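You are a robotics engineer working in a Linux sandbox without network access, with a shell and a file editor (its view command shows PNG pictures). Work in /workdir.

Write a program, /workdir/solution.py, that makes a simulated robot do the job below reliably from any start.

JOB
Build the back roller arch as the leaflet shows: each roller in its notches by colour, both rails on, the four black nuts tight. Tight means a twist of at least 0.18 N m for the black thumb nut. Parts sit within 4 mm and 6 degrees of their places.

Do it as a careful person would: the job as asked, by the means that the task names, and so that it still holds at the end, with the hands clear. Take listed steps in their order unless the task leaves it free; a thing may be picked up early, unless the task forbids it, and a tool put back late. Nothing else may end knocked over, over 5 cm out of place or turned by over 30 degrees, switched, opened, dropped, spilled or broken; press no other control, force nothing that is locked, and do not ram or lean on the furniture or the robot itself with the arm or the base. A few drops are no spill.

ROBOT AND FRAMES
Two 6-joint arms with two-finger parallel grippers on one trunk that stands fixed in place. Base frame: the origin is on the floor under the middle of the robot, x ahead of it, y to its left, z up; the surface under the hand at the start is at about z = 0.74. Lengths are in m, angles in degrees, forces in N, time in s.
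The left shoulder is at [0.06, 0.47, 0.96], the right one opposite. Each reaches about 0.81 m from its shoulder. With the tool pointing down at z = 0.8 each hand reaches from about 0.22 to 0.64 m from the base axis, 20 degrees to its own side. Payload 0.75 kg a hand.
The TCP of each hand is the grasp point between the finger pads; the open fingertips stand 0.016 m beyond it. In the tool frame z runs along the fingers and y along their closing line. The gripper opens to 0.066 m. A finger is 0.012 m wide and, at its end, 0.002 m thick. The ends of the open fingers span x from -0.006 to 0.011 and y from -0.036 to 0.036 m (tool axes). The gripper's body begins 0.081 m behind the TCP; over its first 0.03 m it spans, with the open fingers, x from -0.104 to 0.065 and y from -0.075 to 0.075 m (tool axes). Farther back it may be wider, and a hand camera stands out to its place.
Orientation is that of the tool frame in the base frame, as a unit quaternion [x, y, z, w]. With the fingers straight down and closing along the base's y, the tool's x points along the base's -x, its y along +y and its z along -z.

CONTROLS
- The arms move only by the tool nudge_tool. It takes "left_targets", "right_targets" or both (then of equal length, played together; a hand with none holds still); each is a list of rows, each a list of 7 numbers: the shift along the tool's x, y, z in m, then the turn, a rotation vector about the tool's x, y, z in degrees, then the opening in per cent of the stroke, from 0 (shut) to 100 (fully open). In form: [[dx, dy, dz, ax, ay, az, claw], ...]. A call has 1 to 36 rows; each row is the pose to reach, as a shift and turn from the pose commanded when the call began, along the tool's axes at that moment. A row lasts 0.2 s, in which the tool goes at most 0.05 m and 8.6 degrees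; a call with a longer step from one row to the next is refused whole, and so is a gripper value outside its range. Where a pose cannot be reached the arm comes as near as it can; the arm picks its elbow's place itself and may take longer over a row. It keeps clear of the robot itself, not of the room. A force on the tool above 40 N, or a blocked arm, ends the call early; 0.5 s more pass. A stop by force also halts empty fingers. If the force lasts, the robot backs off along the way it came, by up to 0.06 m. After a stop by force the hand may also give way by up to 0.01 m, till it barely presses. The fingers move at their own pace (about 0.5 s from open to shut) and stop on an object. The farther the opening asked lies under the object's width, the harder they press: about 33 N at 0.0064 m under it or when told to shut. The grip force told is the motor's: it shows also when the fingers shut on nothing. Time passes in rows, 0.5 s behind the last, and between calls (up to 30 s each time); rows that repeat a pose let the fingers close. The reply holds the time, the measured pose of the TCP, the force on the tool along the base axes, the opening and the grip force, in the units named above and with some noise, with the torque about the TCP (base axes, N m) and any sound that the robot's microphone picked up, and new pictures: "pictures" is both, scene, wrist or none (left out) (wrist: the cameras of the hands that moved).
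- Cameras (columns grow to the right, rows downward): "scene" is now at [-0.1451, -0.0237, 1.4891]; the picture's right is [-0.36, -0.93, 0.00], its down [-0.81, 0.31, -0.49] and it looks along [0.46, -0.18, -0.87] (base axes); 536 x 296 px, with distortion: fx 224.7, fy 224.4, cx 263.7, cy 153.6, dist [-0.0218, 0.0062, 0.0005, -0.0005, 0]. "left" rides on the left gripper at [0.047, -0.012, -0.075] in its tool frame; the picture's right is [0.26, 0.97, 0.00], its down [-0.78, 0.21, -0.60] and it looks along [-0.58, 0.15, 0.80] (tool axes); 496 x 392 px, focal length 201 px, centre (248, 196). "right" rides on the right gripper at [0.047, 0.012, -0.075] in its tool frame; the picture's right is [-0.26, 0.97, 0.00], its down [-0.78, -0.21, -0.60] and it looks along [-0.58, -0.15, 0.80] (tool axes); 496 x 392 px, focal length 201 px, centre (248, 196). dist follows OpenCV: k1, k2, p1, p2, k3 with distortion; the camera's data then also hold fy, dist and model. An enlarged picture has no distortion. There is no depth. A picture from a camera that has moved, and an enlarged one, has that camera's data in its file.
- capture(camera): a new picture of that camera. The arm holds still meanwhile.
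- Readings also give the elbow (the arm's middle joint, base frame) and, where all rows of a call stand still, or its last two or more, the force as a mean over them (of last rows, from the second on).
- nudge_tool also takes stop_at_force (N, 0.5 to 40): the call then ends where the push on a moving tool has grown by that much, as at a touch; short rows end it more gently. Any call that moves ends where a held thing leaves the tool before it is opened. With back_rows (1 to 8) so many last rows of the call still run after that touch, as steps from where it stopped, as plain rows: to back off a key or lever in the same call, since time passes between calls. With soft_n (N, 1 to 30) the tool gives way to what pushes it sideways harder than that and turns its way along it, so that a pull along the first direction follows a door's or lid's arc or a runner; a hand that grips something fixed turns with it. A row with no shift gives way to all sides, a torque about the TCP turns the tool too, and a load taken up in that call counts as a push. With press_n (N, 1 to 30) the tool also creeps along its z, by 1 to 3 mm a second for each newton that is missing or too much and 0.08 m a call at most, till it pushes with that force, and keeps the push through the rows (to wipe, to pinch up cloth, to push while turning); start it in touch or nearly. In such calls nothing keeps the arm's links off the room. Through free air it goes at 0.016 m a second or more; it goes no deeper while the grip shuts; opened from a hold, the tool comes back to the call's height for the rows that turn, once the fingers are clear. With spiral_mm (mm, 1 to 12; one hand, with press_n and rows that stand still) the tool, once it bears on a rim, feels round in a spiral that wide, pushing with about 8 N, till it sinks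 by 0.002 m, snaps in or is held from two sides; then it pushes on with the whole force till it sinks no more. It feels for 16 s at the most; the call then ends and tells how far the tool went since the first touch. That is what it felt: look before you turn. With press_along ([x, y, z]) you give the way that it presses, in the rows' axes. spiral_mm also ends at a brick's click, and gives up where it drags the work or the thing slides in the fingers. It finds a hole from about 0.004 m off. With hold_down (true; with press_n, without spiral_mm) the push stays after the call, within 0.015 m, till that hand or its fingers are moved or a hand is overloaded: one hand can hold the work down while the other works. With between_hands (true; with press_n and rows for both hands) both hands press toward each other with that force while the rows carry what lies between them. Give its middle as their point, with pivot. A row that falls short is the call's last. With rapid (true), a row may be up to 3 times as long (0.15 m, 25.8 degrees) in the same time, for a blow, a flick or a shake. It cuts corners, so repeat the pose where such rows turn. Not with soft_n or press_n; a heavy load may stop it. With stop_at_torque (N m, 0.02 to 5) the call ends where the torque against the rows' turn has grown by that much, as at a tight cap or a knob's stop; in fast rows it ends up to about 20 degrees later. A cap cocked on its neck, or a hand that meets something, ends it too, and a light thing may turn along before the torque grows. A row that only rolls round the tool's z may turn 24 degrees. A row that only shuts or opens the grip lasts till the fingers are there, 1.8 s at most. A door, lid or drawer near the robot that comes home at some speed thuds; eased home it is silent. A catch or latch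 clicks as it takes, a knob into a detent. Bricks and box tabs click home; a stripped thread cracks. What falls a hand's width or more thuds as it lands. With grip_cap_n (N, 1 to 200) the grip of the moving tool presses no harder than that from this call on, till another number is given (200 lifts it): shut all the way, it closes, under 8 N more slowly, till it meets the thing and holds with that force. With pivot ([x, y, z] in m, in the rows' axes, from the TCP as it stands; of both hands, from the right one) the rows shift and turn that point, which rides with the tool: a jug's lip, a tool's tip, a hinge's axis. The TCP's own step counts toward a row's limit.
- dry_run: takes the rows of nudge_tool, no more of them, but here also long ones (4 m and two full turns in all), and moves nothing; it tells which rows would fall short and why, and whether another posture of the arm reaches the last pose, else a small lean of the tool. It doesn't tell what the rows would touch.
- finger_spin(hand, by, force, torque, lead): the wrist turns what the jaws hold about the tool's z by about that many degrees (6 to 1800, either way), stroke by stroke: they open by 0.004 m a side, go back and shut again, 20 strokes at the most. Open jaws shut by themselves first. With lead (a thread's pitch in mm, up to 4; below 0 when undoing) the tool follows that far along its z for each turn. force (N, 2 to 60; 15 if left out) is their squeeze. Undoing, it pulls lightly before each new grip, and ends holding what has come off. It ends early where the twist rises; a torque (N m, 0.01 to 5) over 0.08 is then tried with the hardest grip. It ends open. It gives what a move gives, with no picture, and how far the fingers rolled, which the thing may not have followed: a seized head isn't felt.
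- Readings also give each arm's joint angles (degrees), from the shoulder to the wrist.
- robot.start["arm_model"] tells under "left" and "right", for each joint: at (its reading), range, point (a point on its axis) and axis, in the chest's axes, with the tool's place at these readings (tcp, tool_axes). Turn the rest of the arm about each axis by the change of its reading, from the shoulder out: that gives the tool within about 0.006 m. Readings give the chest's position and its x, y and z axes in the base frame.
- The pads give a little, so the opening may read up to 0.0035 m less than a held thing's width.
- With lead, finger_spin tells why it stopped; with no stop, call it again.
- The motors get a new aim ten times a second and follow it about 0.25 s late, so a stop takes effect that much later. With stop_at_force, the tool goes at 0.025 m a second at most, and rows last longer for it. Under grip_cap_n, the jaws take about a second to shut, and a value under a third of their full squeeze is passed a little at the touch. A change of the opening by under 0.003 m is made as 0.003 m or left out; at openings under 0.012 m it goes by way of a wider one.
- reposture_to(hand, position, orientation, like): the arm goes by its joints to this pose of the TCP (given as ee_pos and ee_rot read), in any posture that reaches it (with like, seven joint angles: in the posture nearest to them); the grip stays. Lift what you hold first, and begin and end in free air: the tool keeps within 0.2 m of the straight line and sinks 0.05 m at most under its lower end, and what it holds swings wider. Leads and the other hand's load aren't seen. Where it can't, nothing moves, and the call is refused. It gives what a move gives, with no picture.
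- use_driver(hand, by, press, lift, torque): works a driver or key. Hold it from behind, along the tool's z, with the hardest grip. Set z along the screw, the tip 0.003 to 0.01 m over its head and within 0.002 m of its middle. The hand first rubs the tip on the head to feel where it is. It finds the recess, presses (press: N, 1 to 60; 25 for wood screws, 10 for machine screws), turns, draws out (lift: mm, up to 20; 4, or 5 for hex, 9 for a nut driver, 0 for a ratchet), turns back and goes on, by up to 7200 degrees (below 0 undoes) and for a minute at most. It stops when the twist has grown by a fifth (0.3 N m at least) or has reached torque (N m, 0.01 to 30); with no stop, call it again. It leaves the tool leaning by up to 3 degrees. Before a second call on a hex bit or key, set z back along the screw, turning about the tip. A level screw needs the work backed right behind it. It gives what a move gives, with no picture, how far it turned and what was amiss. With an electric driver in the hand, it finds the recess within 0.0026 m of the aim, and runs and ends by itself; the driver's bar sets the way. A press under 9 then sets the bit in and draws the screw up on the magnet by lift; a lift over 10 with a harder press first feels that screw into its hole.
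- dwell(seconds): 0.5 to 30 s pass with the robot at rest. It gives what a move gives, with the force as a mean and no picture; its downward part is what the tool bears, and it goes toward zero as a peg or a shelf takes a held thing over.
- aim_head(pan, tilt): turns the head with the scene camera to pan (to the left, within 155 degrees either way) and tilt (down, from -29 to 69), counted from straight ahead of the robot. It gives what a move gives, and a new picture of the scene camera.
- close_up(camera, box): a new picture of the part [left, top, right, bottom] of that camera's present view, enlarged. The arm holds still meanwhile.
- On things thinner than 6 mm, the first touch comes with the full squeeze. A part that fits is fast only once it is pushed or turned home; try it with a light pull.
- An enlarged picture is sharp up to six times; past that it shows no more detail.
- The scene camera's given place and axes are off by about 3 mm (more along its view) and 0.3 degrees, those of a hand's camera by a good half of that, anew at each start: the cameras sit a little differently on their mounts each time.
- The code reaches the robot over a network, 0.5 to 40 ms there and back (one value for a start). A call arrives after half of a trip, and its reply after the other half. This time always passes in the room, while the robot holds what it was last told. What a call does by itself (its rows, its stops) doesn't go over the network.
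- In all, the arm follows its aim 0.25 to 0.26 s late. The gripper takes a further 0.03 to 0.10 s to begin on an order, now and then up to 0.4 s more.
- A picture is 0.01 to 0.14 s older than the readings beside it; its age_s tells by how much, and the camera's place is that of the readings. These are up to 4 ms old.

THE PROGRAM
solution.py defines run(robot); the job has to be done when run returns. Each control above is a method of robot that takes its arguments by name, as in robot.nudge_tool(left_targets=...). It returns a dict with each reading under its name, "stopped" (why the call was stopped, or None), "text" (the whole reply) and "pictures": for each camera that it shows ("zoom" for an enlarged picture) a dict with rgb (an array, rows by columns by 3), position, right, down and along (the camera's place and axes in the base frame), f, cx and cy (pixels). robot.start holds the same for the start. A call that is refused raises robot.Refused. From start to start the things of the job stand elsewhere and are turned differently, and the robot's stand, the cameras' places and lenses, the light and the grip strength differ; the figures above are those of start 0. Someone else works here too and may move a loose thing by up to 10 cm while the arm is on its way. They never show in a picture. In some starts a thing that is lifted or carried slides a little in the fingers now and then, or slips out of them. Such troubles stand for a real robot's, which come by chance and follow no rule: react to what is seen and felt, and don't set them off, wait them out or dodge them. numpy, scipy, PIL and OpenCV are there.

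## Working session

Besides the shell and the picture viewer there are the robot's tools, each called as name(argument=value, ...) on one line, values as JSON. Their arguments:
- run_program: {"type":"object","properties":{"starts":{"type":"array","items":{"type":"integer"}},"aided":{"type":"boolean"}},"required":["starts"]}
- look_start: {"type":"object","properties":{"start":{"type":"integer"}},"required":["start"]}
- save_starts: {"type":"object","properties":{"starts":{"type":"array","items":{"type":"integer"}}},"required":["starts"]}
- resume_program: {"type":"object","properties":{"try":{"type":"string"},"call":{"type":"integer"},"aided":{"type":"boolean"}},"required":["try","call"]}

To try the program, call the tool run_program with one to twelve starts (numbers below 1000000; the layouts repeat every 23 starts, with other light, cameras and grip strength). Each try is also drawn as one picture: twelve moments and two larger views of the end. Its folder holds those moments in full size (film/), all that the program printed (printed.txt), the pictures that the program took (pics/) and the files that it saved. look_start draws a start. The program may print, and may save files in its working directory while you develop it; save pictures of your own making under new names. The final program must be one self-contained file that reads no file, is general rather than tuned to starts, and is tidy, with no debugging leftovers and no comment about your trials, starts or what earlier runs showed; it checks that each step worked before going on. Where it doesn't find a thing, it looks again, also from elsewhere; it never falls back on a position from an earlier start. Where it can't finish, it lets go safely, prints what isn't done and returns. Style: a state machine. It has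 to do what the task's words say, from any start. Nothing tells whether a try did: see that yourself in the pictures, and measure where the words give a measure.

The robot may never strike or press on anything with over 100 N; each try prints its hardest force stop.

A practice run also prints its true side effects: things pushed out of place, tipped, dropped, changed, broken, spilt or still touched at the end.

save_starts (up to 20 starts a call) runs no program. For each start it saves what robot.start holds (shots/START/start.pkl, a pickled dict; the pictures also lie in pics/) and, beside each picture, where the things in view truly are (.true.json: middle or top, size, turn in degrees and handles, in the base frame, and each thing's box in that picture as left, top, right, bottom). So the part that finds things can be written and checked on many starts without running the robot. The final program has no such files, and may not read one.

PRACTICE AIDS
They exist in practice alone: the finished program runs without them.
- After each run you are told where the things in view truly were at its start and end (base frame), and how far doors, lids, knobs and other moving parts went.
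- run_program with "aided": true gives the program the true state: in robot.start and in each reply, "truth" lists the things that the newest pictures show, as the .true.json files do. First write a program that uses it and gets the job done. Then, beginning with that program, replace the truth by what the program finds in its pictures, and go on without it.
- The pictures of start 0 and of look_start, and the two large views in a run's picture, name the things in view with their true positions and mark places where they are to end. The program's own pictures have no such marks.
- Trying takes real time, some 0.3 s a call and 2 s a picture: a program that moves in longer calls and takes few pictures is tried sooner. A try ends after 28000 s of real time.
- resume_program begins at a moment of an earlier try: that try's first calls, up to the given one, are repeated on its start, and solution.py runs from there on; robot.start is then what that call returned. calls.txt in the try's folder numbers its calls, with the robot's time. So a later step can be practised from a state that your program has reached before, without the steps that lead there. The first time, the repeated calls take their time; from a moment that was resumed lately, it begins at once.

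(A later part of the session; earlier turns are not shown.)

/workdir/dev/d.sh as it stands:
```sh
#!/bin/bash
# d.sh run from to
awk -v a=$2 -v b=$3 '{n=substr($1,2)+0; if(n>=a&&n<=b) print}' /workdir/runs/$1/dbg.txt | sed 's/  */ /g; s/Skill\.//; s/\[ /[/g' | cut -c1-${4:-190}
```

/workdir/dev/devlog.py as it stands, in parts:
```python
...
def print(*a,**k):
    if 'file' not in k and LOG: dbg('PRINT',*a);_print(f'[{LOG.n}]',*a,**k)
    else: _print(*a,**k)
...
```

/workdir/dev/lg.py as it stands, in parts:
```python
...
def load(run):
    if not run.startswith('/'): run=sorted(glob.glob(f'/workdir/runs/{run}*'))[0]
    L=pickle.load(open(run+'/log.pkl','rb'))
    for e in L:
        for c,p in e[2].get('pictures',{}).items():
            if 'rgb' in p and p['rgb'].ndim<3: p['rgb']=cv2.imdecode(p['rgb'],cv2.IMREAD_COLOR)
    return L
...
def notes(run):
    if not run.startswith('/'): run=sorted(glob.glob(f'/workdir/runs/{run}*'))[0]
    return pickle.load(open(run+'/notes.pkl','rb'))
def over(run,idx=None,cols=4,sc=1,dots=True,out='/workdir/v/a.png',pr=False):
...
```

```bash
cd /workdir/dev; ./d.sh 043_start440664 195 610 200 | grep -v "finds"
```

```text
[196 t376] sight frame [0.67 0.67]
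[198 t378] sight frame [0.64 0.64]
[206 t394] sight frame [0.71 0.72]
[206 t394] EndDraw.work left [504.24 -60.7 739.8 0.22 0.08 93.4 ] [3, -30]
[206 t394] plan far rail right cost 2.88 grip 0 lean 6 6 
[209 t406] sight rail [nan 0.74]
[211 t409] sight rail [nan 0.78]
[215 t415] pick rail right 15.30 [495.93 -298.16 739.1 ]
[217 t417] follow_held [nan 0.86] in hand [-0.92 -0.19 1.29] d [-0.1 0.4 1.2 0.9 0.4 -0. ] miss [404.2 88.2 13.7 66.7 -241.9 9.4]
[220 t428] follow_held [0.8 0.78] in hand [-1.43 -0.2 1.29] d [-0.1 -0.2 1.9 0.4 0.7 0.1] miss [-0.3 -1.4 56.8 -0.3 -4.1 58.2]
[224 t436] follow_held [0.72 0.67] in hand [-1.55 -0.27 1.64] d [-0.2 0.3 -2.2 2.8 -0.7 0.1] miss [-0.6 -0.8 53.7 -0.7 -3.5 58.8]
[227 t439] follow_held [0.74 0.62] in hand [-0.65 0.31 -1.12] d [1.2 -0.5 1.6 -6.1 -0.6 -0.2] miss [1.7 0.6 29.2 1.5 -1.6 38.4]
[231 t443] follow_held [0.72 0.7 ] in hand [-0.76 0.29 -0.19] d [-0.4 -0.8 -1.1 0.2 -0.1 0.3] miss [0.8 -0.8 23. 0.7 1.1 30.7]
[235 t445] follow_held [0.76 0.75] in hand [-0.93 0.25 0.24] d [-0.3 -0.1 -0.2 0.2 0.1 0.1] miss [0.9 -2. 22.4 0.8 -0.9 29.9]
[239 t447] follow_held [0.73 0.7 ] in hand [-0.93 0.21 0.41] d [0. 0.4 -0.2 -0. -0. -0.1] miss [1.2 2.6 25.3 1.2 0.8 31.4]
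[243 t449] follow_held [0.74 0.69] in hand [-0.98 0.19 0.58] d [-0.1 -0.2 0. 0. 0.1 0.1] miss [0.5 -0.7 22.8 0.4 0.1 29.4]
[246 t451] follow_held [0.75 0.69] in hand [-1.38 0.06 1.56] d [-0.6 -0.4 -0.4 0.7 0.2 0.2] miss [0.6 -1. 13.2 0.3 0.7 26.9]
[249 t453] follow_held [0.77 0.58] in hand [-1.39 0.01 1.68] d [0. 0.4 -0.1 -0.2 -0. -0.1] miss [0.8 0.5 11.2 0.4 0.2 26.5]
[252 t456] follow_held [0.74 0.81] in hand [-1.34 0. 1.37] d [-0. -0. 0.1 0.4 -0.1 0. ] miss [0.4 -0.9 6.6 0.3 0.5 13.1]
[255 t459] follow_held [0.73 0.75] in hand [-18.74 0.06 -1.4 ] d [-17.3 -1. 10.9 0.9 2.6 0.4] miss [-16.4 -2. 22.3 -16.6 0.5 9.3]
[258 t462] follow_held [0.69 0.66] in hand [-20.1 0.15 -1.83] d [-1.3 1.4 2.5 -0.2 0.7 -0.4] miss [-17.5 -2.7 19.4 -17.7 -1.2 8.8]
[261 t466] follow_held [0.71 0.69] in hand [-23.12 0.15 -4.44] d [-2.9 1.6 1.1 0.3 -0.6 -0.6] miss [-20.4 -2.1 14.2 -20.4 -1.6 11.9]
[264 t469] follow_held [0.73 0.73] in hand [-11.7 -0.06 -1.69] d [11.9 3.2 -11.5 1. -3.2 -1.1] miss [-9.1 -2.3 15.5 -9.6 -4.7 33.3]
[268 t472] follow_held [0.75 0.65] in hand [-1.84 0.11 0.89] d [9.7 -0.3 -6.8 -0.1 -1.3 0.1] miss [0.3 -2.5 17.3 0.1 -2.6 29. ]
[272 t474] follow_held [0.71 0.61] in hand [-2.22 0.01 1.19] d [-0.5 -1.4 1.6 1.2 0.7 0.6] miss [-0.5 -2.9 28.5 -0.6 1.4 31. ]
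[276 t476] follow_held [0.73 0.59] in hand [-2.23 -0. 1.09] d [-0.1 -0.7 -0.4 0.2 -0.1 0.2] miss [-1.3 -2.6 27.9 -1.4 0.8 34.5]
[280 t479] follow_held [0.73 0.52] in hand [-2.29 -0.03 1.15] d [-0.1 -0. -0. 0.1 -0. 0. ] miss [-1.1 -0.1 27.3 -1.1 1. 32.6]
[284 t481] follow_held [0.75 0.6 ] in hand [-19.41 -0.13 0.3 ] d [-16.8 -0.8 1. 1. -0.7 0.4] miss [-17.7 -2.4 22.4 -17.9 -0.4 31.9]
[287 t484] follow_held [0.68 0.63] in hand [-19. -0.5 -0.68] d [0.5 3.1 1.2 -0.7 0.1 -1.1] miss [-16.9 -2.8 20.6 -17.1 -5.6 30.5]
[290 t487] follow_held [0.73 0.63] in hand [-18.38 -0.57 -0.97] d [0.6 0.9 1. -0.1 0.3 -0.3] miss [-15.8 -3.3 18.4 -16. -4.5 27.5]
[293 t490] follow_held [0.74 0.61] in hand [-17.55 -0.66 -1.31] d [0.9 1. 0.6 0. 0.1 -0.3] miss [-14.8 -3.1 18.2 -14.9 -5.1 27.2]
[296 t493] follow_held [0.74 0.73] in hand [-2.16 -0.18 1.92] d [15.9 1.9 -16.6 -0.8 -4.6 -0.9] miss [1.1 -1.9 1.6 -0.3 -7.5 31.5]
[300 t496] follow_held [0.7 0.67] in hand [-2.78 -0.28 3.14] d [-0.6 -3. -6.9 1.1 -2.4 1.3] miss [-0.7 -2.3 11. -1.3 0.6 31.2]
[304 t499] follow_held [0.7 0.62] in hand [-3. -0.3 3.65] d [-0.1 -1.9 -5.6 0.6 -2. 0.8] miss [-1.1 -2.3 12.3 -1.6 -0.8 31.1]
[308 t502] follow_held [0.7 0.64] in hand [2.42 -0.56 8.81] d [4.1 -1.1 -11.6 -4.1 -2.1 0.2] miss [3.5 -1.7 8.3 3. -0.1 26.2]
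[312 t506] follow_held [0.7 0.6] in hand [2.09 -0.83 8.25] d [-0.2 -0.1 0.5 -0. 0. 0.2] miss [0.9 0.3 23.8 0.8 0.7 30.9]
[315 t508] follow_held [0.71 0.59] in hand [2.3 -0.95 8.39] d [0.2 -0. 1. 0. 0.5 0.1] miss [0.9 0.8 16.6 0.7 1.1 28. ]
[318 t510] follow_held [0.71 0.64] in hand [-2.54 -0.32 3.71] d [-3.1 -1. 5.6 -0.2 -0.1 0.1] miss [-2. 0. 16.9 -2.4 0.9 32.9]
[321 t513] follow_held [0.73 0.73] in hand [-2.54 -0.25 3.48] d [0. -0.2 -0.1 1.6 -0.1 0.1] miss [0.2 -1. 10.1 -0.1 0.7 26. ]
[324 t516] follow_held [0.74 0.6 ] in hand [-2.5 -0.22 3.41] d [0.1 0.1 0.1 -0.1 -0. -0. ] miss [0.2 0.3 8.3 0.2 1.2 13.5]
[327 t518] follow_held [0.73 0.77] in hand [-17.58 -0.29 3.97] d [-14.7 -1. 9.9 1.2 2.3 0.5] miss [-14.5 -2.4 19.3 -14.7 1.4 7.8]
[330 t522] follow_held [0.72 0.64] in hand [-20.12 -0.22 4.54] d [-2.6 0.6 2.5 -0.1 0.8 -0.2] miss [-16.9 -2.7 15.9 -17. -0.7 7.4]
[333 t525] follow_held [0.71 0.67] in hand [-3.71 -0.63 5.7 ] d [16.5 2.7 -16.9 -0.2 -4.6 -1. ] miss [-1.6 -1.5 5.8 -2.7 -4.8 32.5]
[337 t528] follow_held [0.72 0.65] in hand [-3.36 -0.41 4.14] d [0.8 -1.2 1.4 1.1 0.1 0.4] miss [-1.2 -2.6 25.4 -1.3 -0.8 30.9]
[341 t530] follow_held [0.72 0.61] in hand [-3.21 -0.29 3.82] d [0.3 -0.7 -1.4 0.4 -0.7 0.3] miss [-1. -2.6 22.5 -1.1 0.2 32.4]
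[345 t532] follow_held [0.73 0.52] in hand [-3.17 -0.25 3.71] d [0.1 0. 0. 0. -0. -0. ] miss [-1. -0.8 24.4 -1. -0.9 31.2]
[349 t534] follow_held [0.75 0.53] in hand [-3.16 -0.21 3.71] d [-0. -0.4 -0.5 0. -0.2 0.1] miss [-1. -2.4 24.5 -1.1 -1.5 31.5]
[353 t536] follow_held [0.74 0.56] in hand [-3.22 -0.16 3.63] d [-0.1 -0.5 0.5 0.2 0.1 0.2] miss [-1. -2.5 25.7 -1.1 -0.6 31. ]
[356 t539] follow_held [0.76 0.61] in hand [-3.21 -0.18 3.71] d [-0. 0.1 -0.6 0.5 -0.2 -0. ] miss [-1.2 -1.9 12.7 -1.5 -0.2 28.1]
[359 t541] follow_held [0.74 0.59] in hand [-3.3 -0.22 3.88] d [-0.2 -0.5 0. 1. 0.1 0.3] miss [-1.4 -2.1 11.3 -1.7 1.6 25.7]
[362 t543] follow_held [0.76 0.59] in hand [-3.32 -0.25 3.9 ] d [-0.1 0.1 -0.1 0.7 -0. 0. ] miss [-1.5 -2.1 11.7 -1.9 -0.3 26.6]
[365 t546] follow_held [0.74 0.57] in hand [-3.44 -0.26 4.13] d [-0.2 -0.4 0.3 0.6 0.1 0.2] miss [-1.7 -2.4 12.1 -2. 0.3 25.7]
[368 t548] follow_held [0.75 0.57] in hand [-3.41 -0.26 4.05] d [-0. -0.4 0.3 0.2 0.1 0.2] miss [-1.4 -2.4 12.1 -1.7 0.3 25.4]
[371 t550] follow_held [0.77 0.57] in hand [-3.5 -0.27 4.26] d [-0.2 -0. -0.1 0.3 0. 0. ] miss [-1.6 -2.6 12.3 -1.9 0.4 25.3]
[374 t552] follow_held [0.76 0.55] in hand [-3.27 -0.26 4.22] d [0.2 0. 0. -0.1 0. -0. ] miss [-1. -2.7 8.2 -1. 0.1 12.4]
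[377 t555] follow_held [0.73 0.58] in hand [-7.98 -0.3 0.82] d [-3.2 -0. 3.3 0.9 -0.6 0.3] miss [-4.1 -2.3 6.2 -4.1 1.2 10.1]
[380 t558] follow_held [0.74 0.58] in hand [-3.48 -0.24 4.11] d [3.4 0.3 -10.7 0.1 -2.4 -0.3] miss [-1.7 -2.2 12.3 -2.2 -2.6 30.3]
[384 t561] follow_held [0.71 0.76] in hand [-2.15 0.11 2.24] d [2.6 -0.8 -5.7 -7.4 -2.8 -0.3] miss [1.3 -0.5 12.8 0.6 -0.1 34.7]
[388 t565] follow_held [0.73 0.67] in hand [-2.33 0.07 2.56] d [-0.3 -0.2 -0.8 0.2 -0.2 0.1] miss [-0.1 -1.2 22.8 -0.2 0.6 29.7]
[392 t567] follow_held [0.73 0.68] in hand [-2.4 0.04 2.68] d [-0.1 0.1 0. 0.1 0. -0. ] miss [-0.3 -0.6 23.2 -0.4 0.6 29.7]
[395 t569] follow_held [0.72 0.67] in hand [-2.38 0.03 2.47] d [0. -0.1 2.8 -0.3 1. 0. ] miss [0.8 1.7 20.6 0.7 1. 28.1]
[398 t572] follow_held [0.72 0.58] in hand [-2.27 -0.02 2.9 ] d [-0.1 0. -0.1 0. 0.2 0. ] miss [0. 1.6 13.9 -0.2 0. 26.1]
[401 t573] follow_held [0.71 0.63] in hand [-2.28 -0.06 2.97] d [-0. 0.4 1. -0. 0.4 -0.1] miss [0. 2.5 13.4 -0.2 1.7 25.7]
[404 t575] follow_held [0.71 0.57] in hand [-2.18 -0.08 3.13] d [0. 0. 0. 0. 0.1 0. ] miss [0.3 1.7 10.1 0. 0. 23.4]
[407 t578] follow_held [0.73 0.72] in hand [-18.12 -0.34 7.38] d [-16.4 -1. 13.9 1.7 4.4 0.5] miss [-16.9 -3.1 34.8 -17.5 1.7 14.4]
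[410 t582] follow_held [0.71 0.68] in hand [-15.03 -0.29 3.35] d [4.2 1.2 4.3 0.4 0.6 -0.5] miss [-12.1 -3.3 25.6 -12.2 -2.9 33.1]
[413 t585] follow_held [0.73 0.68] in hand [-13.9 -0.23 1.86] d [1.4 0.7 4.2 0.3 1.3 -0.2] miss [-10.4 -3.2 23.6 -10.4 -3. 28.5]
[416 t588] follow_held [0.74 0.69] in hand [-14.12 -0.05 0.62] d [0. -0.1 4.1 0.6 1.1 0. ] miss [-10.3 -3.1 23.6 -10.3 -2.5 29.4]
[419 t590] follow_held [0.75 0.68] in hand [-14.94 0.08 0.37] d [-0.9 -0.1 4.7 0.5 1.6 0. ] miss [-10.9 -3.1 24.1 -10.9 -1.8 26.4]
[422 t593] follow_held [0.75 0.66] in hand [-15.92 0.14 0.2 ] d [-1.1 0.1 4.6 0.5 1.6 -0.1] miss [-12. -3.2 25.1 -12. -1.4 27.1]
[425 t597] follow_held [0.74 0.7 ] in hand [-21.32 -0.04 3.36] d [-6.1 0.8 6. 0.3 3. -0.2] miss [-17.8 -3.5 27.5 -18.2 -1.5 12. ]
[428 t600] follow_held [0.7 0.62] in hand [-22.02 -0.24 1.99] d [-0.6 1.5 5.8 0.1 1.7 -0.5] miss [-18.7 -3.6 28.2 -18.7 -3.9 27.7]
[431 t603] follow_held [0.68 0.61] in hand [-30.85 -0.73 -1.49] d [-8.1 2.7 3.1 -0.4 -0.6 -0.8] miss [-26.6 -3.4 18.4 -26.9 -4.5 31.1]
[434 t607] follow_held [0.7 0.69] in hand [-31.77 -1.37 -2. ] d [-0.6 3.6 -2.5 -0.5 -1.3 -1.2] miss [-26.9 -3. 13.3 -27.4 -7.1 29.8]
[437 t610] follow_held [0.74 0.75] in hand [-29.18 -1.57 -1.72] d [2.6 1.8 -2.5 0.7 -0.7 -0.6] miss [-24.3 -2.8 15.9 -24.6 -7. 29.4]
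[440 t614] follow_held [0.73 0.71] in hand [-28.89 -1.57 -1.42] d [0.3 0.4 -1.1 0. -0.3 -0.1] miss [-24. -3.3 16.7 -24.2 -5.9 29.3]
[443 t617] follow_held [0.73 0.69] in hand [-32.3 -1.51 -1.03] d [-2.7 -0.5 -9.1 0.4 -3.7 0.1] miss [-26.6 -2.9 12.2 -27.1 -2.6 30.5]
[446 t621] follow_held [0.75 0.69] in hand [-34.55 -1.25 -0.55] d [-2.4 0.2 1.8 1.5 0.6 -0.2] miss [-28.5 -3.8 19.6 -28.5 -0.6 16.2]
[446 t621] PRINT Trouble: the rail does not go over the studs
[458 t660] Bench.look_from_head missing ['rail', 'nut']
[464 t675] Bench.inspect rail [502.08 -346.24 738.94] True [357. -340. 779. 0. -4. 5.] tilt 4
[470 t685] Bench.inspect nut [417.31 -443.26 743.38] True [420. -446. 740. -0. -0. -27.] tilt 0
[473 t697] sight frame [0.67 0.69]
[475 t700] sight frame [0.66 0.67]
[484 t718] sight frame [0.74 0.74]
[484 t718] EndDraw.work left [459.51 -240.3 739.79 0.2 0.03 71.82] [25, -240]
[486 t723] sight frame [0.66 0.66]
[488 t726] sight frame [0.71 0.71]
[498 t743] sight frame [0.72 0.72]
[498 t743] EndDraw.work left [449.41 -234.25 739.83 0.22 0.06 75.62] [3, -237]
[501 t756] PRINT Trouble: the rail is not where it was
[506 t762] Bench.look_from_head missing ['rail']
[512 t774] Bench.inspect rail [477.89 -318.14 744.58] True [336. -342. 777. -10. -1. 14.] tilt 10
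[514 t778] sight rail [0.73 0.52]
[516 t781] PRINT Trouble: the rail is not where it was
[521 t788] Bench.look_from_head missing ['rail']
[527 t801] Bench.inspect rail [480.38 -319.59 740.84] True [385. -328. 773. -5. -2. 15.] tilt 6
[529 t806] sight rail [0.78 0.48]
[531 t808] sight rail [0.8 0.48]
[535 t815] PRINT Trouble: the rail is not between the fingers
[542 t825] Bench.look_from_head missing ['rail']
[548 t838] Bench.inspect rail [419.38 -331.98 753.79] True [464. -310. 760. -7. 2. 15.] tilt 7
[550 t842] sight rail [0.76 0.82]
[552 t844] sight rail [0.77 0.73]
[558 t854] pick rail right 15.30 [464.54 -310.51 762.86]
[560 t857] follow_held [nan 0.77] in hand [-160.64 -0.3 3.96] d [0.1 0.2 0.5 -0.6 -0.2 0.1] miss [0.]
[563 t868] follow_held [0.77 0.7 ] in hand [-160.68 -0.15 4.78] d [0. 0.2 -0.8 -0. 0.2 0.1] miss [0.]
[563 t868] PRINT Trouble: no way to reach the next place
[574 t890] Bench.look_from_head missing ['rail']
[580 t903] Bench.inspect rail [464.96 -311.04 763.73] True [332. -343. 785. -15. -2. 13.] tilt 16
[582 t907] sight rail [0.57 0.51]
[584 t910] PRINT Trouble: the rail is not where it was
[589 t918] Bench.look_from_head missing ['rail']
[595 t930] Bench.inspect rail [353.03 -341.38 779.39] True [463. -310. 765. -5. -13. -165.] tilt 9
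[597 t934] sight rail [0.75 0.82]
[599 t937] sight rail [0.79 0.75]
[604 t945] pick rail right 15.30 [465.07 -311.62 763.13]
[606 t948] follow_held [nan 0.79] in hand [-153. -0.49 45.83] d [-0.1 -0.2 0.4 -0.3 -0.1 -0. ] miss [0.]
[609 t959] follow_held [0.73 0.79] in hand [-152.7 -0.02 47.01] d [0. 0.5 -1.2 0.3 0.4 0.2] miss [0.]
[609 t959] PRINT Trouble: no way to reach the next place
```

```bash
cd /workdir/dev; cat p7_skills.py
```

```text
# ---------------------------------------------------------------- handling

PITCHES = np.arange(0, 41, 5) * DEG
SPINS = [pose(turn=(0, 0, turn)) for turn in np.arange(0, 360, 15) * DEG]

# The tool's pose in a part's axes, a cost, the part's width there, and the openings to come and to leave with.
Grip = namedtuple("Grip", "tool cost width opening release")
# An arm and a grip, with the tool's poses in the axes of the part as it lies and of the seat.
Way = namedtuple("Way", "cost arm grip part taking seat placing")


def effort(arm, *tools):
    """What it costs an arm to work at these poses."""
    return 4 * arm.strain(*tools, *(raised(tool, 0.05) for tool in tools))


def against(miss):
    """The sideways shift with which to press a part on again after it has missed its seat by so much."""
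    return np.clip(-0.7 * miss, -2 * MM, 2 * MM) * (1, 1, 0)


def aligned(tool, held, place, axis):
    """The pose next to this one at which the held part has its origin and one axis as the place has them."""
    has, wanted = (tool @ held.mean)[:3, axis], place[:3, axis]
    tool = pose(turn=np.cross(has, wanted) * np.sign(has @ wanted)) @ tool
    return shifted(tool, place[:3, 3] - (tool @ held.mean)[:3, 3])


class Skill:
    """What the steps share: choosing a way, picking a part up, following it in the fingers and letting it go."""
    GRIPS, GUISES = [], []  # the guises are the turns after which the part looks the same
    DETOUR, DEAREST = 6, 25

    def __init__(self, bench):
        self.bench, self.frame, self.arms = bench, bench.frame, list(bench.arms.values())
        self.way = self.arm = self.grip = self.part = self.seat = self.taken_at = None

    @property
    def place(self):
        return self.frame.pose @ self.seat.place

    def handling(self, arm, grip, place, opening, *ignored):
        """The cost of the easiest way to hold a part at this place, and the tool's pose in the place's axes."""
        options = []
        for guise in self.GUISES:
            tool = place @ guise @ grip.tool
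            lean = np.pi - tilt_of(tool)
            if lean < 60 * DEG:
                aside = arm.heading(tool) - arm.bearing(tool[:3, 3])
                options.append((effort(arm, tool) + 1.5 * lean + 0.3 * aside ** 2, guise @ grip.tool))
        best = np.inf, None
        for cost, tool in sorted(options, key=lambda option: option[0]):
            if cost < best[0]:
                cost += self.bench.clash(place @ tool, opening, *ignored)
                best = (cost, tool) if cost < best[0] else best
        return best

    def placing(self, arm, grip, seat):
        return self.handling(arm, grip, self.frame.pose @ seat.place, grip.release)

    def ways(self, parts, seats):
        """All ways that cost little more than the seat would from the best place to take the part."""
        ways, floors, failures = [], {}, self.bench.failures
        for arm, grip in itertools.product(self.arms, self.GRIPS):
            takings = [self.handling(arm, grip, part.pose, grip.opening, part) for part in parts]
            for seat in seats:
                cost, placing = self.placing(arm, grip, seat)
                cost += grip.cost + seat.cost + failures[seat, arm, id(grip)]
                floors[seat] = min(floors.get(seat, np.inf), cost)
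                for part, (more, taking) in zip(parts, takings):
                    more += failures[part, arm, id(grip)] + 4 * apart(part.pose, self.frame.pose @ seat.place)
                    ways.append(Way(cost + more, arm, grip, part, taking, seat, placing))
        return [way for way in ways if way.cost < floors[way.seat] + self.DETOUR + 10 * way.part.relays]

    def plan(self, parts, seats):
        """Pairs the parts with the seats and gives the way for the easiest pair."""
        best = {}
        for way in sorted(self.ways(parts, seats), key=lambda way: way.cost):
            if way.cost < self.DEAREST:
                best.setdefault((parts.index(way.part), seats.index(way.seat)), way)
        costs = np.full((len(parts), len(seats)), 100.0)
        for pair, way in best.items():
            costs[pair] = way.cost
        paired = [best[pair] for pair in zip(*linear_sum_assignment(costs)) if pair in best]
        for part in parts:
            part.awkward = not paired
        self.way = way = cheapest(paired, "next place")
        self.arm, self.grip, self.part, self.seat = way.arm, way.grip, way.part, way.seat
        return way

    def sight(self):
        """Makes sure that the part still lies where the hand is heading."""
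        doubtful = self.part.shape is RAIL and not self.part.searched  # moved along itself, a rail still half fits
        quality = self.bench.track(self.bench.look(self.arm), self.part, STILL, NUDGED[self.part.shape])
        if not quality > (0.6 if doubtful else GONE):
            self.lose("is not where it was")

    def grasp(self, taking):
        """Shuts the fingers on the part with the tool at this pose in the part's axes."""
        arm, part = self.arm, self.part
        if not part.parent:
            self.bench.park(self.bench.other(arm))
        arm.claw, near = self.grip.opening, backed(taking, 0.035)
        arm.travel(raised(part.pose @ near, 0.05))
        self.sight()
        arm.go(part.pose @ near)
        self.sight()
        arm.settle(part.pose @ near, 1 * MM)
        arm.go(part.pose @ taking)
        self.bench.track(self.bench.look(arm), part, STILL, NUDGED[part.shape])
        arm.settle(part.pose @ taking, 1.5 * MM, 3)
        arm.set_claw(0, 4)
        self.check_grip()

    def pick(self, taking):
        arm, part = self.arm, self.part
        self.grasp(taking)
        self.taken_at, pads = arm.pose, arm.pose @ PINCH
        between = inv(pads) @ part.pose
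        between[1, 3] -= (between @ taking @ PINCH)[1, 3]
        part.put(pads @ between, spread((2, 0.25, 2), (1.5, 3, 1.5), inv(between)), arm)

    def holds(self):
        least, most = self.grip.width
        return least < self.arm.gap < most

    def check_grip(self):
        if not self.holds():
            self.lose("is not between the fingers")

    def lose(self, how):
        self.part.lose()
        raise Trouble(f"the {self.part.name} {how}")

    def follow_held(self, views):
        """Follows the part as it may have slid between the pads."""
        self.check_grip()
        pads = inv(self.part.mean) @ PINCH
        slides = [spread((s, 0.05 * s, s), (0.3 * s, s, 0.3 * s), pads) for s in (0.2, 2.5, 8)]
        if self.bench.track(views, self.part, *slides) < SURE:
            raise Trouble(f"the {self.part.name} has swung round in the fingers")

    def watch(self):
        self.follow_held(self.bench.look(self.arm))

    def lift(self, height):
        start = self.arm.pose
        self.arm.go(raised(start, height))
        if self.arm.pose[2, 3] - start[2, 3] < height / 3:
            self.let_go()
            self.withdraw()
            self.lose("does not come free")
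        self.watch()

    def carry(self, *stops):
        """Takes the held part by these poses to the last one, no higher than the things on the way need."""
        arm, shape = self.arm, self.part.shape
        load = np.vstack([apply(self.part.mean, np.r_[shape.corners, shape.spots]), fingers(OPEN / 2).probes[::7]])
        lowest, highest = max(arm.pose[2, 3], stops[-1][2, 3]), CLEAR_Z + 0.05
        for z in (*np.arange(lowest, highest, 0.01), highest):
            way = [arm.above(tool, z) for tool in (arm.pose, *stops)]
            tools = [blend(a, b, share) for a, b in zip(way, way[1:]) for share in np.linspace(0, 1, 25)]
            if self.bench.clearance(np.vstack([apply(tool, load) for tool in tools]), self.part) > 0.014:
                break
        arm.go_by(way + [stops[-1]], 0.02)
        self.watch()

    def let_go(self):
        self.arm.go(self.arm.pose)
        self.arm.set_claw(self.grip.release, 3)
        self.taken_at = None
        self.frame.loosen(spread((0.6, 0.6, 0), (0, 0, 0.2)))

    def withdraw(self):
        back = backed(self.arm.pose, 0.03)
        self.arm.go_by([back, raised(back, 0.02)], 0.009)

    def leave_seated(self):
        self.part.put(self.place, IN_SEAT[self.part.shape], self.frame)
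        self.seat.part, self.seat.done = self.part, True

    def abandon(self):
        """Notes that this way has failed, and puts what is still in the hand back where it was taken."""
        self.bench.failures.update((what, self.arm, id(self.grip)) for what in (self.part, self.seat))
        back, self.taken_at = self.taken_at, None
        if back is not None and self.arm.gap > 0.003:
            self.bench.other(self.arm).back_off()
            self.bench.park(self.bench.other(self.arm))
            self.arm.travel(raised(back, 0.03), 0.02)
            self.arm.go(back, 0.005)


class FrameShift(Skill):
    """Slides the empty frame by its near wall to where both arms reach its studs well."""

    def best_place(self):
        bench, now = self.bench, self.frame.pose
        rest = grid((-32, 0, 32), (-62, 62), [0]) * MM
        things = [(apply(part.pose, rest if part.shape is ROLLER else part.shape.spots),
                   0.007 if part.shape is ROLLER else 0.026) for part in bench.parts[1:] if part.found]
        points = np.concatenate([some[:, 0] + 1j * some[:, 1] for some, _ in things])
        firsts = np.cumsum([0] + [len(some) for some, _ in things[:-1]])
        steps = grid(np.arange(-0.14, 0.001, 0.004), np.arange(-0.06, 0.061, 0.006), np.arange(-22, 23, 2) * DEG)

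        def placed(share):
            moved = steps * share + (now[0, 3], now[1, 3], yaw_of(now))
            return moved[:, :1] + 1j * moved[:, 1:2], np.exp(1j * moved[:, 2:])

        def clearance(middle, way):
            local = (points - middle) / way
            return np.minimum.reduceat(np.hypot(np.maximum(np.abs(local.real) - FRAME.LENGTH * MM, 0),
                                                np.maximum(np.abs(local.imag) - FRAME.OUTER * MM, 0)), firsts, axis=1)

        least = np.minimum([margin for _, margin in things], clearance(*placed(0))[0] - 0.002)
        free = np.all([(clearance(*placed(share)) >= least).all(1) for share in (0.25, 0.5, 0.75, 1)], axis=0)
        middle, way = placed(1)
        far_studs = middle + way * (np.array([1, -1]) * FRAME.STUD[0] - 1j * FRAME.STUD[1]) * MM
        reaches = np.abs(far_studs - [complex(*shoulder(side)[:2]) for side in SIDES])
        moves = np.linalg.norm(steps * (1, 1, 0.18), axis=1)
        costs = np.maximum(reaches, 0.57).max(1) + 0.3 * reaches.mean(1) + 0.1 * moves + 0.1 * np.abs(way.real[:, 0])
        best = np.argmin(np.where(free, costs, np.inf))
        if costs[best] < costs[np.argmin(moves)] - 0.008:
            return flat(middle[best, 0].real, middle[best, 0].imag, np.angle(way[best, 0]))
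        return None

    def work(self):
        goal, self.part = self.best_place(), self.frame
        if goal is None:
            return
        options = []
        for arm, u, pitch in itertools.product(self.arms, (0, 48, 96), PITCHES):
            point = np.array([u * SIDES[arm.side], FRAME.STUD[1], FRAME.FLAT + arc(u) - 8]) * MM
            tool = tool_pose(point, np.pi * (arm.side == "left"), pitch)
            options.append((effort(arm, self.frame.pose @ tool, goal @ tool) + 2 * pitch + u / 96, arm, tool))
        cost, self.arm, tool = cheapest(options, "frame")
        self.grip = Grip(tool, cost, (0.0127, 0.0187), 0.034, 0.024)
        self.pick(tool)
        try:
            self.arm.go(goal @ inv(self.frame.mean), 0.008)
            self.follow_held([self.bench.hand_view(self.arm)])
            self.arm.go(goal @ inv(self.frame.mean), 0.004)
            self.let_go()
        finally:
            now = self.frame.pose
            self.frame.put(flat(now[0, 3], now[1, 3], yaw_of(now)), ON_TABLE[FRAME])
        self.withdraw()
        self.sight()


class EndDraw(Skill):
    """Draws an end of the loaded frame nearer by its near stud, for the work at its far stud."""
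    GRIPS = [Grip(tool_pose((0, 0, 0), 0, pitch), 0, (0.0015, 0.009), 0.02, 0.02) for pitch in PITCHES]
    GUISES = SPINS
    EASY_REACH = 0.59
    LIMIT = 0.042  # from the stud to where the rollers lay; the empty rest has then given way by 0.016

    def stud(self, arm, v):
        return pose(np.array([SIDES[arm.side] * FRAME.STUD[0], v * FRAME.STUD[1], FRAME.STUD_TOP - 6]) * MM)

    def wanted(self, arm):
        """How far this arm's end is to come."""
        far, near = (self.frame.pose @ self.stud(arm, v) for v in (-1, 1))
        excess = np.linalg.norm((far[:3, 3] - shoulder(arm.side))[:2]) - self.EASY_REACH
        homes = sorted((part.home for part in self.bench.rollers), key=lambda home: apart(home, near))
        room = near[0, 3] - np.median([home[0, 3] for home in homes[:3]]) - self.LIMIT
        return min(1.3 * excess, room, 0.06)

    def work(self):
        self.arm = arm = max(self.arms, key=self.wanted)
        stud, self.part = self.stud(arm, 1), self.frame
        _, tool, self.grip = cheapest([(*self.handling(arm, grip, self.frame.pose @ stud, grip.opening), grip)
                                       for grip in self.GRIPS], "near stud")
        self.grasp(stud @ tool)
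        start, other_end = arm.pose, apply(self.frame.pose, (-stud[0, 3], 0, 0))
        arm.go(shifted(start, self.wanted(arm) * self.frame.pose[:3, 1]), 0.003)
        self.let_go()
        way = (arm.pose - start)[:3, 3] @ self.frame.pose[:3, 1]
        self.frame.mean = turned(self.frame.pose, other_end, way / (2 * stud[0, 3]))
        self.frame.loosen(NUDGED[FRAME])
        self.withdraw()
        self.sight()


class RollerFit(Skill):
    """Carries a roller by its waist, or else by a ball, and lowers its axle into a pair of notches."""
    GRIPS = [Grip(backed(tool_pose((0, 0, 0), np.pi / 2, pitch), -0.004), abs(pitch - 5 * DEG), (0.018, 0.032),
                  0.040, 0.037) for pitch in PITCHES[:4]]
    GRIPS += [Grip(tool_pose((0, -ROLLER.BALL_AT * MM, 0), np.pi / 2, pitch), 4, (0.038, 0.046), 0.053, 0.048)
              for pitch in PITCHES[1::2]]
    GUISES = [end @ pose(turn=(0, roll, 0)) for end in (pose(), HALF_TURN) for roll in np.arange(-42, 43, 7) * DEG]

    def over_seat(self, height):
        return raised(aligned(self.place @ self.way.placing, self.part, self.place, 1), height)

    def reconsider(self):
        """Chooses the hand's lean at the seat anew for the way the roller has come to sit in the fingers."""
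        tool = self.grip.tool @ inv(self.place @ self.way.placing) @ self.over_seat(0)
        _, placing = cheapest([self.placing(self.arm, self.grip._replace(tool=tool), self.seat)], self.seat.name)
        self.way = self.way._replace(placing=placing)

    def axle_misses(self):
        """How far the axle is from its seat in each notch (frame axes)."""
        now = inv(self.place) @ self.part.pose
        ends = np.outer((1, -1), (0, FRAME.STUD[1] * MM, 0))
        return apply(now, ends * np.sign(now[1, 1])) - ends
< truncated lines 306-321 >
...       self.arm.go(shifted(self.over_seat(0.001), aside), 0.005)
            self.watch()
            if self.in_notches(0.003, 0.004, height):
                return True
            aside = against((self.part.pose - self.place)[:3, 3])
        return False

    def work(self, seats):
        self.pick(self.plan(self.bench.spares(seats[0]), seats).taking)
        self.lift(0.05)
        self.reconsider()
        self.carry(self.over_seat(0.045))
        if not any(self.lower() for _ in range(3)):
            raise Trouble(f"the {self.part.name} does not go into its notches")
        self.let_go()
        self.part.put(self.place, IN_SEAT[ROLLER])
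        self.withdraw()
        views = self.bench.look(self.arm)
        self.part.put(self.place, IN_SEAT[ROLLER], self.frame)
        quality = self.bench.track(views, self.part, STILL, spread(7, (7, 0, 7)))
        if not quality > SURE or not self.in_notches(0.0045, 0.0065, 0.008):
            self.lose("is not in its notches")
        self.leave_seated()


class RailFit(Skill):
    """Holds a rail near one end and threads it on two studs, far end first, while the other hand watches."""
    GRIPS = [Grip(tool_pose(np.array([146, 0, arc(146) + 5.5]) * MM, np.pi, pitch), 2 * abs(pitch - 25 * DEG),
                  (0.012, 0.018), 0.036, 0.022) for pitch in PITCHES[1:7]]
    GUISES = [pose(), HALF_TURN]
    STUD = (FRAME.STUD_TOP - FRAME.FLAT) * MM

    @staticmethod
    def end_for(arm):
        """The turn that points a seat's x toward the end that this arm holds."""
        return HALF_TURN if arm.side == "right" else pose()

    def placing(self, arm, grip, seat):
        tool = self.end_for(arm) @ grip.tool
        return 3 * effort(arm, self.frame.pose @ seat.place @ tool), tool

    def lengthwise(self):
        return self.place @ self.end_for(self.arm)

    def over_seat(self, far, near):
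        """The tool's pose with the rail's two holes so high above their seats."""
        slope = np.arcsin((far - near) / (2 * RAIL.HOLE * MM))
        return self.lengthwise() @ pose((0, 0, (far + near) / 2), (0, slope, 0)) @ inv(self.part.mean)

    def hole_misses(self):
        """How far the far and the near hole are from their seats."""
        holes = np.outer((-1, 1), (RAIL.HOLE * MM, 0, 0))
        return apply(inv(self.lengthwise()) @ self.part.pose, holes) - holes

    def far_stud(self):
        return apply(self.lengthwise(), (-RAIL.HOLE * MM, 0, self.STUD))

    def swing_round(self, target):
        """Turns the rail where it is clear of the leaflet, then carries it to the target."""
        start = self.arm.pose
        nearer = min((start, target), key=lambda tool: tool[0, 3])[:3, 3] - (0.015, 0, 0)
        self.carry(pose(nearer, start[:3, :3]), pose(nearer, target[:3, :3]), target)

    def bring_watcher(self):
        self.watcher, options = self.bench.other(self.arm), []
        for aside, pitch in itertools.product(np.arange(-60, 61, 15) * DEG, PITCHES[5:]):
            tool = backed(tool_pose(self.far_stud(), yaw_of(self.lengthwise()) + aside, pitch), 0.085)
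            options.append((effort(self.watcher, tool) + abs(aside) + 2 * abs(pitch - 30 * DEG), tool))
        self.watcher.claw = OPEN
        self.watcher.travel(cheapest(options, "far stud")[1])

    def watch_both(self, close=False):
        views = self.bench.look(self.arm, self.watcher)
        self.follow_held(views + ([self.bench.hand_view(self.watcher, self.far_stud())] if close else []))

    def line_up(self, hole, far, near):
        """Hovers till that hole is over its stud."""
        for _ in range(5):
            self.arm.go(self.over_seat(far, near), 0.004)
            self.watch_both(close=hole == 0)
            if np.linalg.norm(self.hole_misses()[hole, :2]) < 1 * MM:
                break

    def press_on(self, hole, far, near):
        """Lowers the rail, slides it on the stud's end if need be, and gives whether that hole went over the stud."""
        aside = np.zeros(3)
        for _ in range(3):
            self.arm.go(shifted(self.over_seat(far, near), aside), 0.004)
            self.watch_both()
            miss = self.hole_misses()[hole]
            if miss[2] < self.STUD - 3 * MM:
                return np.linalg.norm(miss[:2]) < 2.5 * MM
            aside = against(self.lengthwise()[:3, :3] @ miss)
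        return False

    def thread(self):
        """Gives whether both holes went over their studs."""
        self.arm.go(self.over_seat(0.029, 0.034), 0.005)
        self.watch_both()
        self.line_up(0, 0.024, 0.030)
        self.seat.tried = True
        if not self.press_on(0, 0.012, 0.026):
            return False
        for _ in range(3):
            self.line_up(1, 0.009, 0.024)
            if self.press_on(1, 0.006, 0.011):
                return self.press_on(0, 0.002, 0.003)
        return False

    def work(self, seats):
        way = self.plan(self.bench.spares(seats[0]), seats)
        self.part.put(self.part.pose @ way.taking @ inv(way.grip.tool), ON_TABLE[RAIL])
        self.pick(way.grip.tool)
        self.lift(0.03)
        self.swing_round(self.over_seat(0.05, 0.055))
        self.fit()

    def take_over(self, rail, seats):
        """Takes the free end of a rail that the other hand holds out."""
        self.arms, self.GUISES = [self.bench.other(rail.parent)], [pose()]
        self.pick(self.plan([rail], seats).taking)
        self.taken_at = self.frame.pose @ pose((0, 0.12, 0.012)) @ self.way.placing  # on the empty rest

    def fit(self):
        self.bring_watcher()
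        self.watch_both(close=True)
        if not any(self.thread() for _ in range(5)):
            raise Trouble("the rail does not go over the studs")
        self.let_go()
        self.part.put(self.place, IN_SEAT[RAIL])
        self.withdraw()
        views = self.bench.look(self.arm, self.watcher)
        self.part.put(self.place, IN_SEAT[RAIL], self.frame)
        if not self.bench.track(views, self.part, STILL) > SURE:
            self.lose("does not lie on its wall")
        self.leave_seated()


class NutFit(Skill):
    """Sets a nut on a stud, runs it down stroke by stroke and tightens it."""
    GRIPS = [Grip(tool_pose((0, 0, 0.011), 0, pitch), 0, (0.0215, 0.0275), 0.042, 0.034) for pitch in PITCHES]
    GUISES = SPINS
    STUD = (FRAME.STUD_TOP - FRAME.FLAT - RAIL.THICK) * MM
    LEAD, TIGHT = 1 * MM, 0.28
    OFFSETS = np.array([(0, 0, 0), (0, 0, 0), (1.2, 0, 0), (-1.2, 0, 0), (0, 1.2, 0), (0, -1.2, 0)]) * MM
    bias = np.zeros(3)  # how far off the stud the hand turns, against the frame's creeping

    def knob_grip(self, place, heading, pitch):
        """Holds the knob so high that the open fingertips pass over the rail's rise."""
        return tool_pose(apply(place, (0, 0, 0.0118 + 0.003 * np.sin(pitch))), heading, pitch)

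    def headings(self, arm, place, pitch):
        """The range of headings through which an arm can turn a nut at this place, from the highest down."""
        middle = arm.bearing(place[:3, 3])

        def fine(turn):
            tool = self.knob_grip(place, middle + turn, pitch)
            return arm.strain(tool) < 0.33 and self.bench.clearance(apply(tool, GRIPPER_BODY)) > 5 * MM

        ends = [list(itertools.takewhile(fine, way * np.arange(0, 111, 5) * DEG)) for way in (1, -1)]
        return (middle + ends[0][-1], ends[0][-1] - ends[1][-1]) if ends[0] else (middle, 0)

    def best_stroke(self, arm, place):
        """The pitch, first heading and span of the best stroke."""
        strokes = [(pitch, *self.headings(arm, place, pitch)) for pitch in PITCHES]
        return max(strokes, key=lambda stroke: min(stroke[2], 130 * DEG) - 2.5 * stroke[0] - 9 * (stroke[2] == 0))

    def placing(self, arm, grip, seat):
        place, pitch = self.frame.pose @ seat.place, PITCHES[[other is grip for other in self.GRIPS]][0]
        first, span = self.headings(arm, place, pitch)
        span = min(span, 120 * DEG)
        first = min(first, arm.bearing(place[:3, 3]) + span / 2)
        return 2 / span + pitch if span else np.inf, (inv(place) @ self.knob_grip(place, first, pitch), span)

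    def over_stud(self, height):
        return raised(aligned(self.place @ self.first_grip, self.part, self.place, 2), self.STUD + height)

    def miss(self):
        return (inv(self.place) @ self.part.pose)[:3, 3]

    def lower(self, offset):
        """Gives whether the nut went over the stud's end, when aimed so far beside where that is seen."""
        def astray():
            return (self.part.pose - shifted(self.place, offset))[:3, 3]

        for _ in range(4):
            self.arm.go(shifted(self.over_stud(0.003), offset), 0.004)
            self.arm.settle(shifted(self.over_stud(0.003), offset), 0.5 * MM, 5)
            self.watch()
            if np.linalg.norm(astray()[:2]) < 0.9 * MM:
                break
        self.seat.tried, aside = True, np.zeros(3)
        for _ in range(3):
            self.arm.go(shifted(self.over_stud(-0.006), offset + aside), 0.002)
            self.arm.go(self.arm.pose, press=3)
            self.watch()
            if self.miss()[2] < self.STUD - 4.8 * MM:
                return np.linalg.norm(self.miss()[:2]) < 2.5 * MM
            aside = against(astray())
        return False

    def start(self, seats):
        way = self.plan(self.bench.spares(seats[0]), seats)
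        self.first_grip, span = way.placing
        self.pick(way.taking)
        self.lift(0.03)
        self.follow_held([self.bench.hand_view(self.arm, apply(self.part.pose, (0, 0, 0.01)))])
        self.carry(self.over_stud(0.02))
        self.arm.go(self.over_stud(0.009))
        self.watch()
        if not any(self.lower(offset) for offset in self.OFFSETS):
            raise Trouble("the nut does not go onto the stud")
        grip, height = self.over_stud(self.miss()[2] - self.STUD), self.miss()[2]
        self.part.put(raised(self.place, height), spread((0.2, 0.2, 1), 0.3), self.frame)
        self.seat.part = self.part
        self.stroke(grip, span)
        self.let_go()

    def screwed(self, grip, turn):
        return turned(grip, self.place[:3, 3] + self.bias, -turn)

    def stroke(self, grip, span):
        """Turns the nut clockwise from this grip. Gives whether the twist rose on the way."""
        rate = (4 if span < 121 * DEG else 7.3) * DEG
        tools = [self.screwed(grip, span * share) for share in eased(span / rate)]
        tools = itertools.takewhile(lambda tool: np.isfinite(self.arm.strain(tool)), tools)
        path = [self.arm.reach(tool) for tool in tools] or [self.arm.q]
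        try:
            self.arm.follow(path, press=1, stop_at_torque=0.15)
        except Stopped as stop:
            if "torque" not in str(stop):
                raise
            return True
        finally:
            done = abs(wrap(yaw_of(self.arm.pose @ inv(grip)) + span / 2) - span / 2)
            self.part.mean = raised(self.part.mean, -min(self.LEAD * done / (2 * np.pi), max(self.miss()[2], 0)))
        return False

    def regrip(self, heading, pitch, anchor):
        """Brings the open fingers round the nut to a new heading and shuts them. Gives the tool's pose."""
        arm = self.arm
        grip = self.knob_grip(self.part.pose, heading, pitch)
        if apart(arm.pose, grip) < 0.03:
            now, lean = arm.heading(arm.pose), np.pi - tilt_of(arm.pose @ PINCH)
            shares = eased(np.hypot(heading - now, 2 * (pitch - lean)) / (7.5 * DEG))
            arm.follow([arm.reach(self.knob_grip(self.part.pose, now + (heading - now) * share,
                                                 lean + (pitch - lean) * share)) for share in shares])
        else:
            self.bench.park(self.bench.other(arm))
            arm.claw = self.grip.release
            arm.travel(raised(grip, 0.03))
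            self.bench.look(arm)
            arm.go(self.knob_grip(self.part.pose, heading, pitch))
        self.part.put(raised(self.place, max(self.miss()[2], 0)), spread((0.2, 0.2, 0.5), 0.3), self.frame)
        self.bench.look(arm)
        self.bias = np.clip(0.3 * (anchor - self.place[:3, 3]), -1.5 * MM, 1.5 * MM) * (1, 1, 0)
        grip = shifted(self.knob_grip(self.part.pose, heading, pitch), self.bias)
        arm.settle(grip, 1 * MM, 4)
        if apart(arm.pose, grip) > 4.5 * MM:  # a fingertip stands on the knob
            arm.go_by([raised(grip, 0.012), grip], 0.004)
        arm.set_claw(0, 3)
        if not self.holds():
            self.seat.part = None
            self.lose("is not on its stud")
        return grip

    def twist(self):
        """The clockwise twist that the hand puts on the nut, by the torques about the upright and the tool's axis."""
        return (self.arm.torque[2] - self.arm.torque @ self.arm.pose[:3, 2]) / 2

    def tighten(self, grip, span):
        """Turns on in small steps till the nut is tight or the stroke ends. Gives the greatest twist."""
        seen = []
        for turn in np.arange(5 * DEG, min(span, 105 * DEG), 3.5 * DEG):
            self.arm.go(self.screwed(grip, turn), 0.03, press=1)
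            seen.append(self.twist())
            if len(seen) > 1 and np.mean(seen[-2:]) > self.TIGHT:
                break
        return max(np.convolve(seen, (0.5, 0.5)))

    def tight(self, twists):
        """Fingers that slip round the knob still take it on a little, so three lesser twists do as well as one."""
        return max(twists, default=0) > 0.8 * self.TIGHT or np.greater(twists, 0.65 * self.TIGHT).sum() > 2

    def screw(self, seat):
        self.seat, self.part, self.grip = seat, seat.part, self.GRIPS[0]
        strokes = [(self.best_stroke(arm, self.place), arm) for arm in self.arms]
        (pitch, first, span), self.arm = max(strokes, key=lambda way: way[0][2] - way[0][0])
        if span == 0:
            raise Trouble(f"no way to turn the {seat.name}")
        anchor, resists, low_strokes, twists = self.place[:3, 3], False, 0, []
        middle = self.arm.bearing(anchor)
        for _ in range(int(10 * 2 * np.pi / min(span, 120 * DEG))):
            used = min(span, (220 if self.miss()[2] > 1.6 * MM else 120) * DEG)
            grip = self.regrip(np.clip(middle + used / 2, first - span + used, first), pitch, anchor)
            if (resists or low_strokes > 7) and self.miss()[2] < 1.5 * MM:
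                twists.append(self.tighten(grip, used))
                resists = twists[-1] > 0.5 * self.TIGHT
            else:
                resists = self.stroke(grip, used)
                low_strokes += self.miss()[2] < 0.3 * MM
            self.let_go()
            if self.tight(twists):
                self.leave_seated()
                self.arm.go(raised(self.arm.pose, 0.03))
                return
        raise Trouble(f"the {seat.name} does not come tight")

    def work(self, seats):
        self.seat = next((seat for seat in seats if seat.part), None)
        if not self.seat:
            self.start(seats)
        self.screw(self.seat)
```

```bash
cd /workdir/dev; python3 - <<'EOF'
from lg import *
L=load('043_start440664');N=notes('043_start440664')
for i in range(240,262): print(i,L[i][0],L[i][1].get('camera',''),end=' | ')
print()
for n in N:
    if n[0]=='fit' and n[1] in(251,252,254,255) and n[2]=='rail': print(n[1],n[2],round(n[3],2),n[4],n[6].round(1),round(float(n[10]),2))
over('043_start440664',[251,252,254,255],2,1.3)
EOF
```

```text
240 nudge_tool  | 241 capture right | 242 capture left | 243 close_up left | 244 nudge_tool  | 245 capture right | 246 capture left | 247 nudge_tool  | 248 capture right | 249 capture left | 250 nudge_tool  | 251 capture right | 252 capture left | 253 nudge_tool  | 254 capture right | 255 capture left | 256 nudge_tool  | 257 capture right | 258 capture left | 259 nudge_tool  | 260 capture right | 261 capture left | 
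251 rail 0.77 47 [-0. -0. -0.  0.  0.  0.] 0.8
252 rail 0.7 210 [-0.  -0.  -0.2  0.1 -0.1  0. ] 0.71
252 rail 0.81 206 [-4.9 -0.2  4.5  0.6  0.2  0.1] 0.62
251 rail 0.81 47 [ 4.9  0.2 -4.5 -0.2 -0.3 -0.1] 0.8
252 rail 0.85 205 [-9.7 -0.3  7.9  1.   0.9  0.2] 0.61
251 rail 0.28 35 [-1.6 -0.1  0.8  0.   0.3  0. ] 0.79
254 rail 0.7 41 [ 0.  0. -0.  0.  0.  0.] 0.78
255 rail 0.56 204 [-0.  -0.1 -0.3  0.2 -0.1  0. ] 0.73
255 rail 0.73 202 [-6.4 -0.4  5.8  1.1  0.3  0.2] 0.62
254 rail 0.54 41 [ 6.1  0.2 -3.7  0.  -1.  -0.1] 0.76
255 rail 0.83 198 [-17.3  -1.   10.9   0.9   2.6   0.4] 0.65
254 rail 0.34 23 [ 0.   0.1  0.2  0.1 -0.1  0. ] 0.75
```

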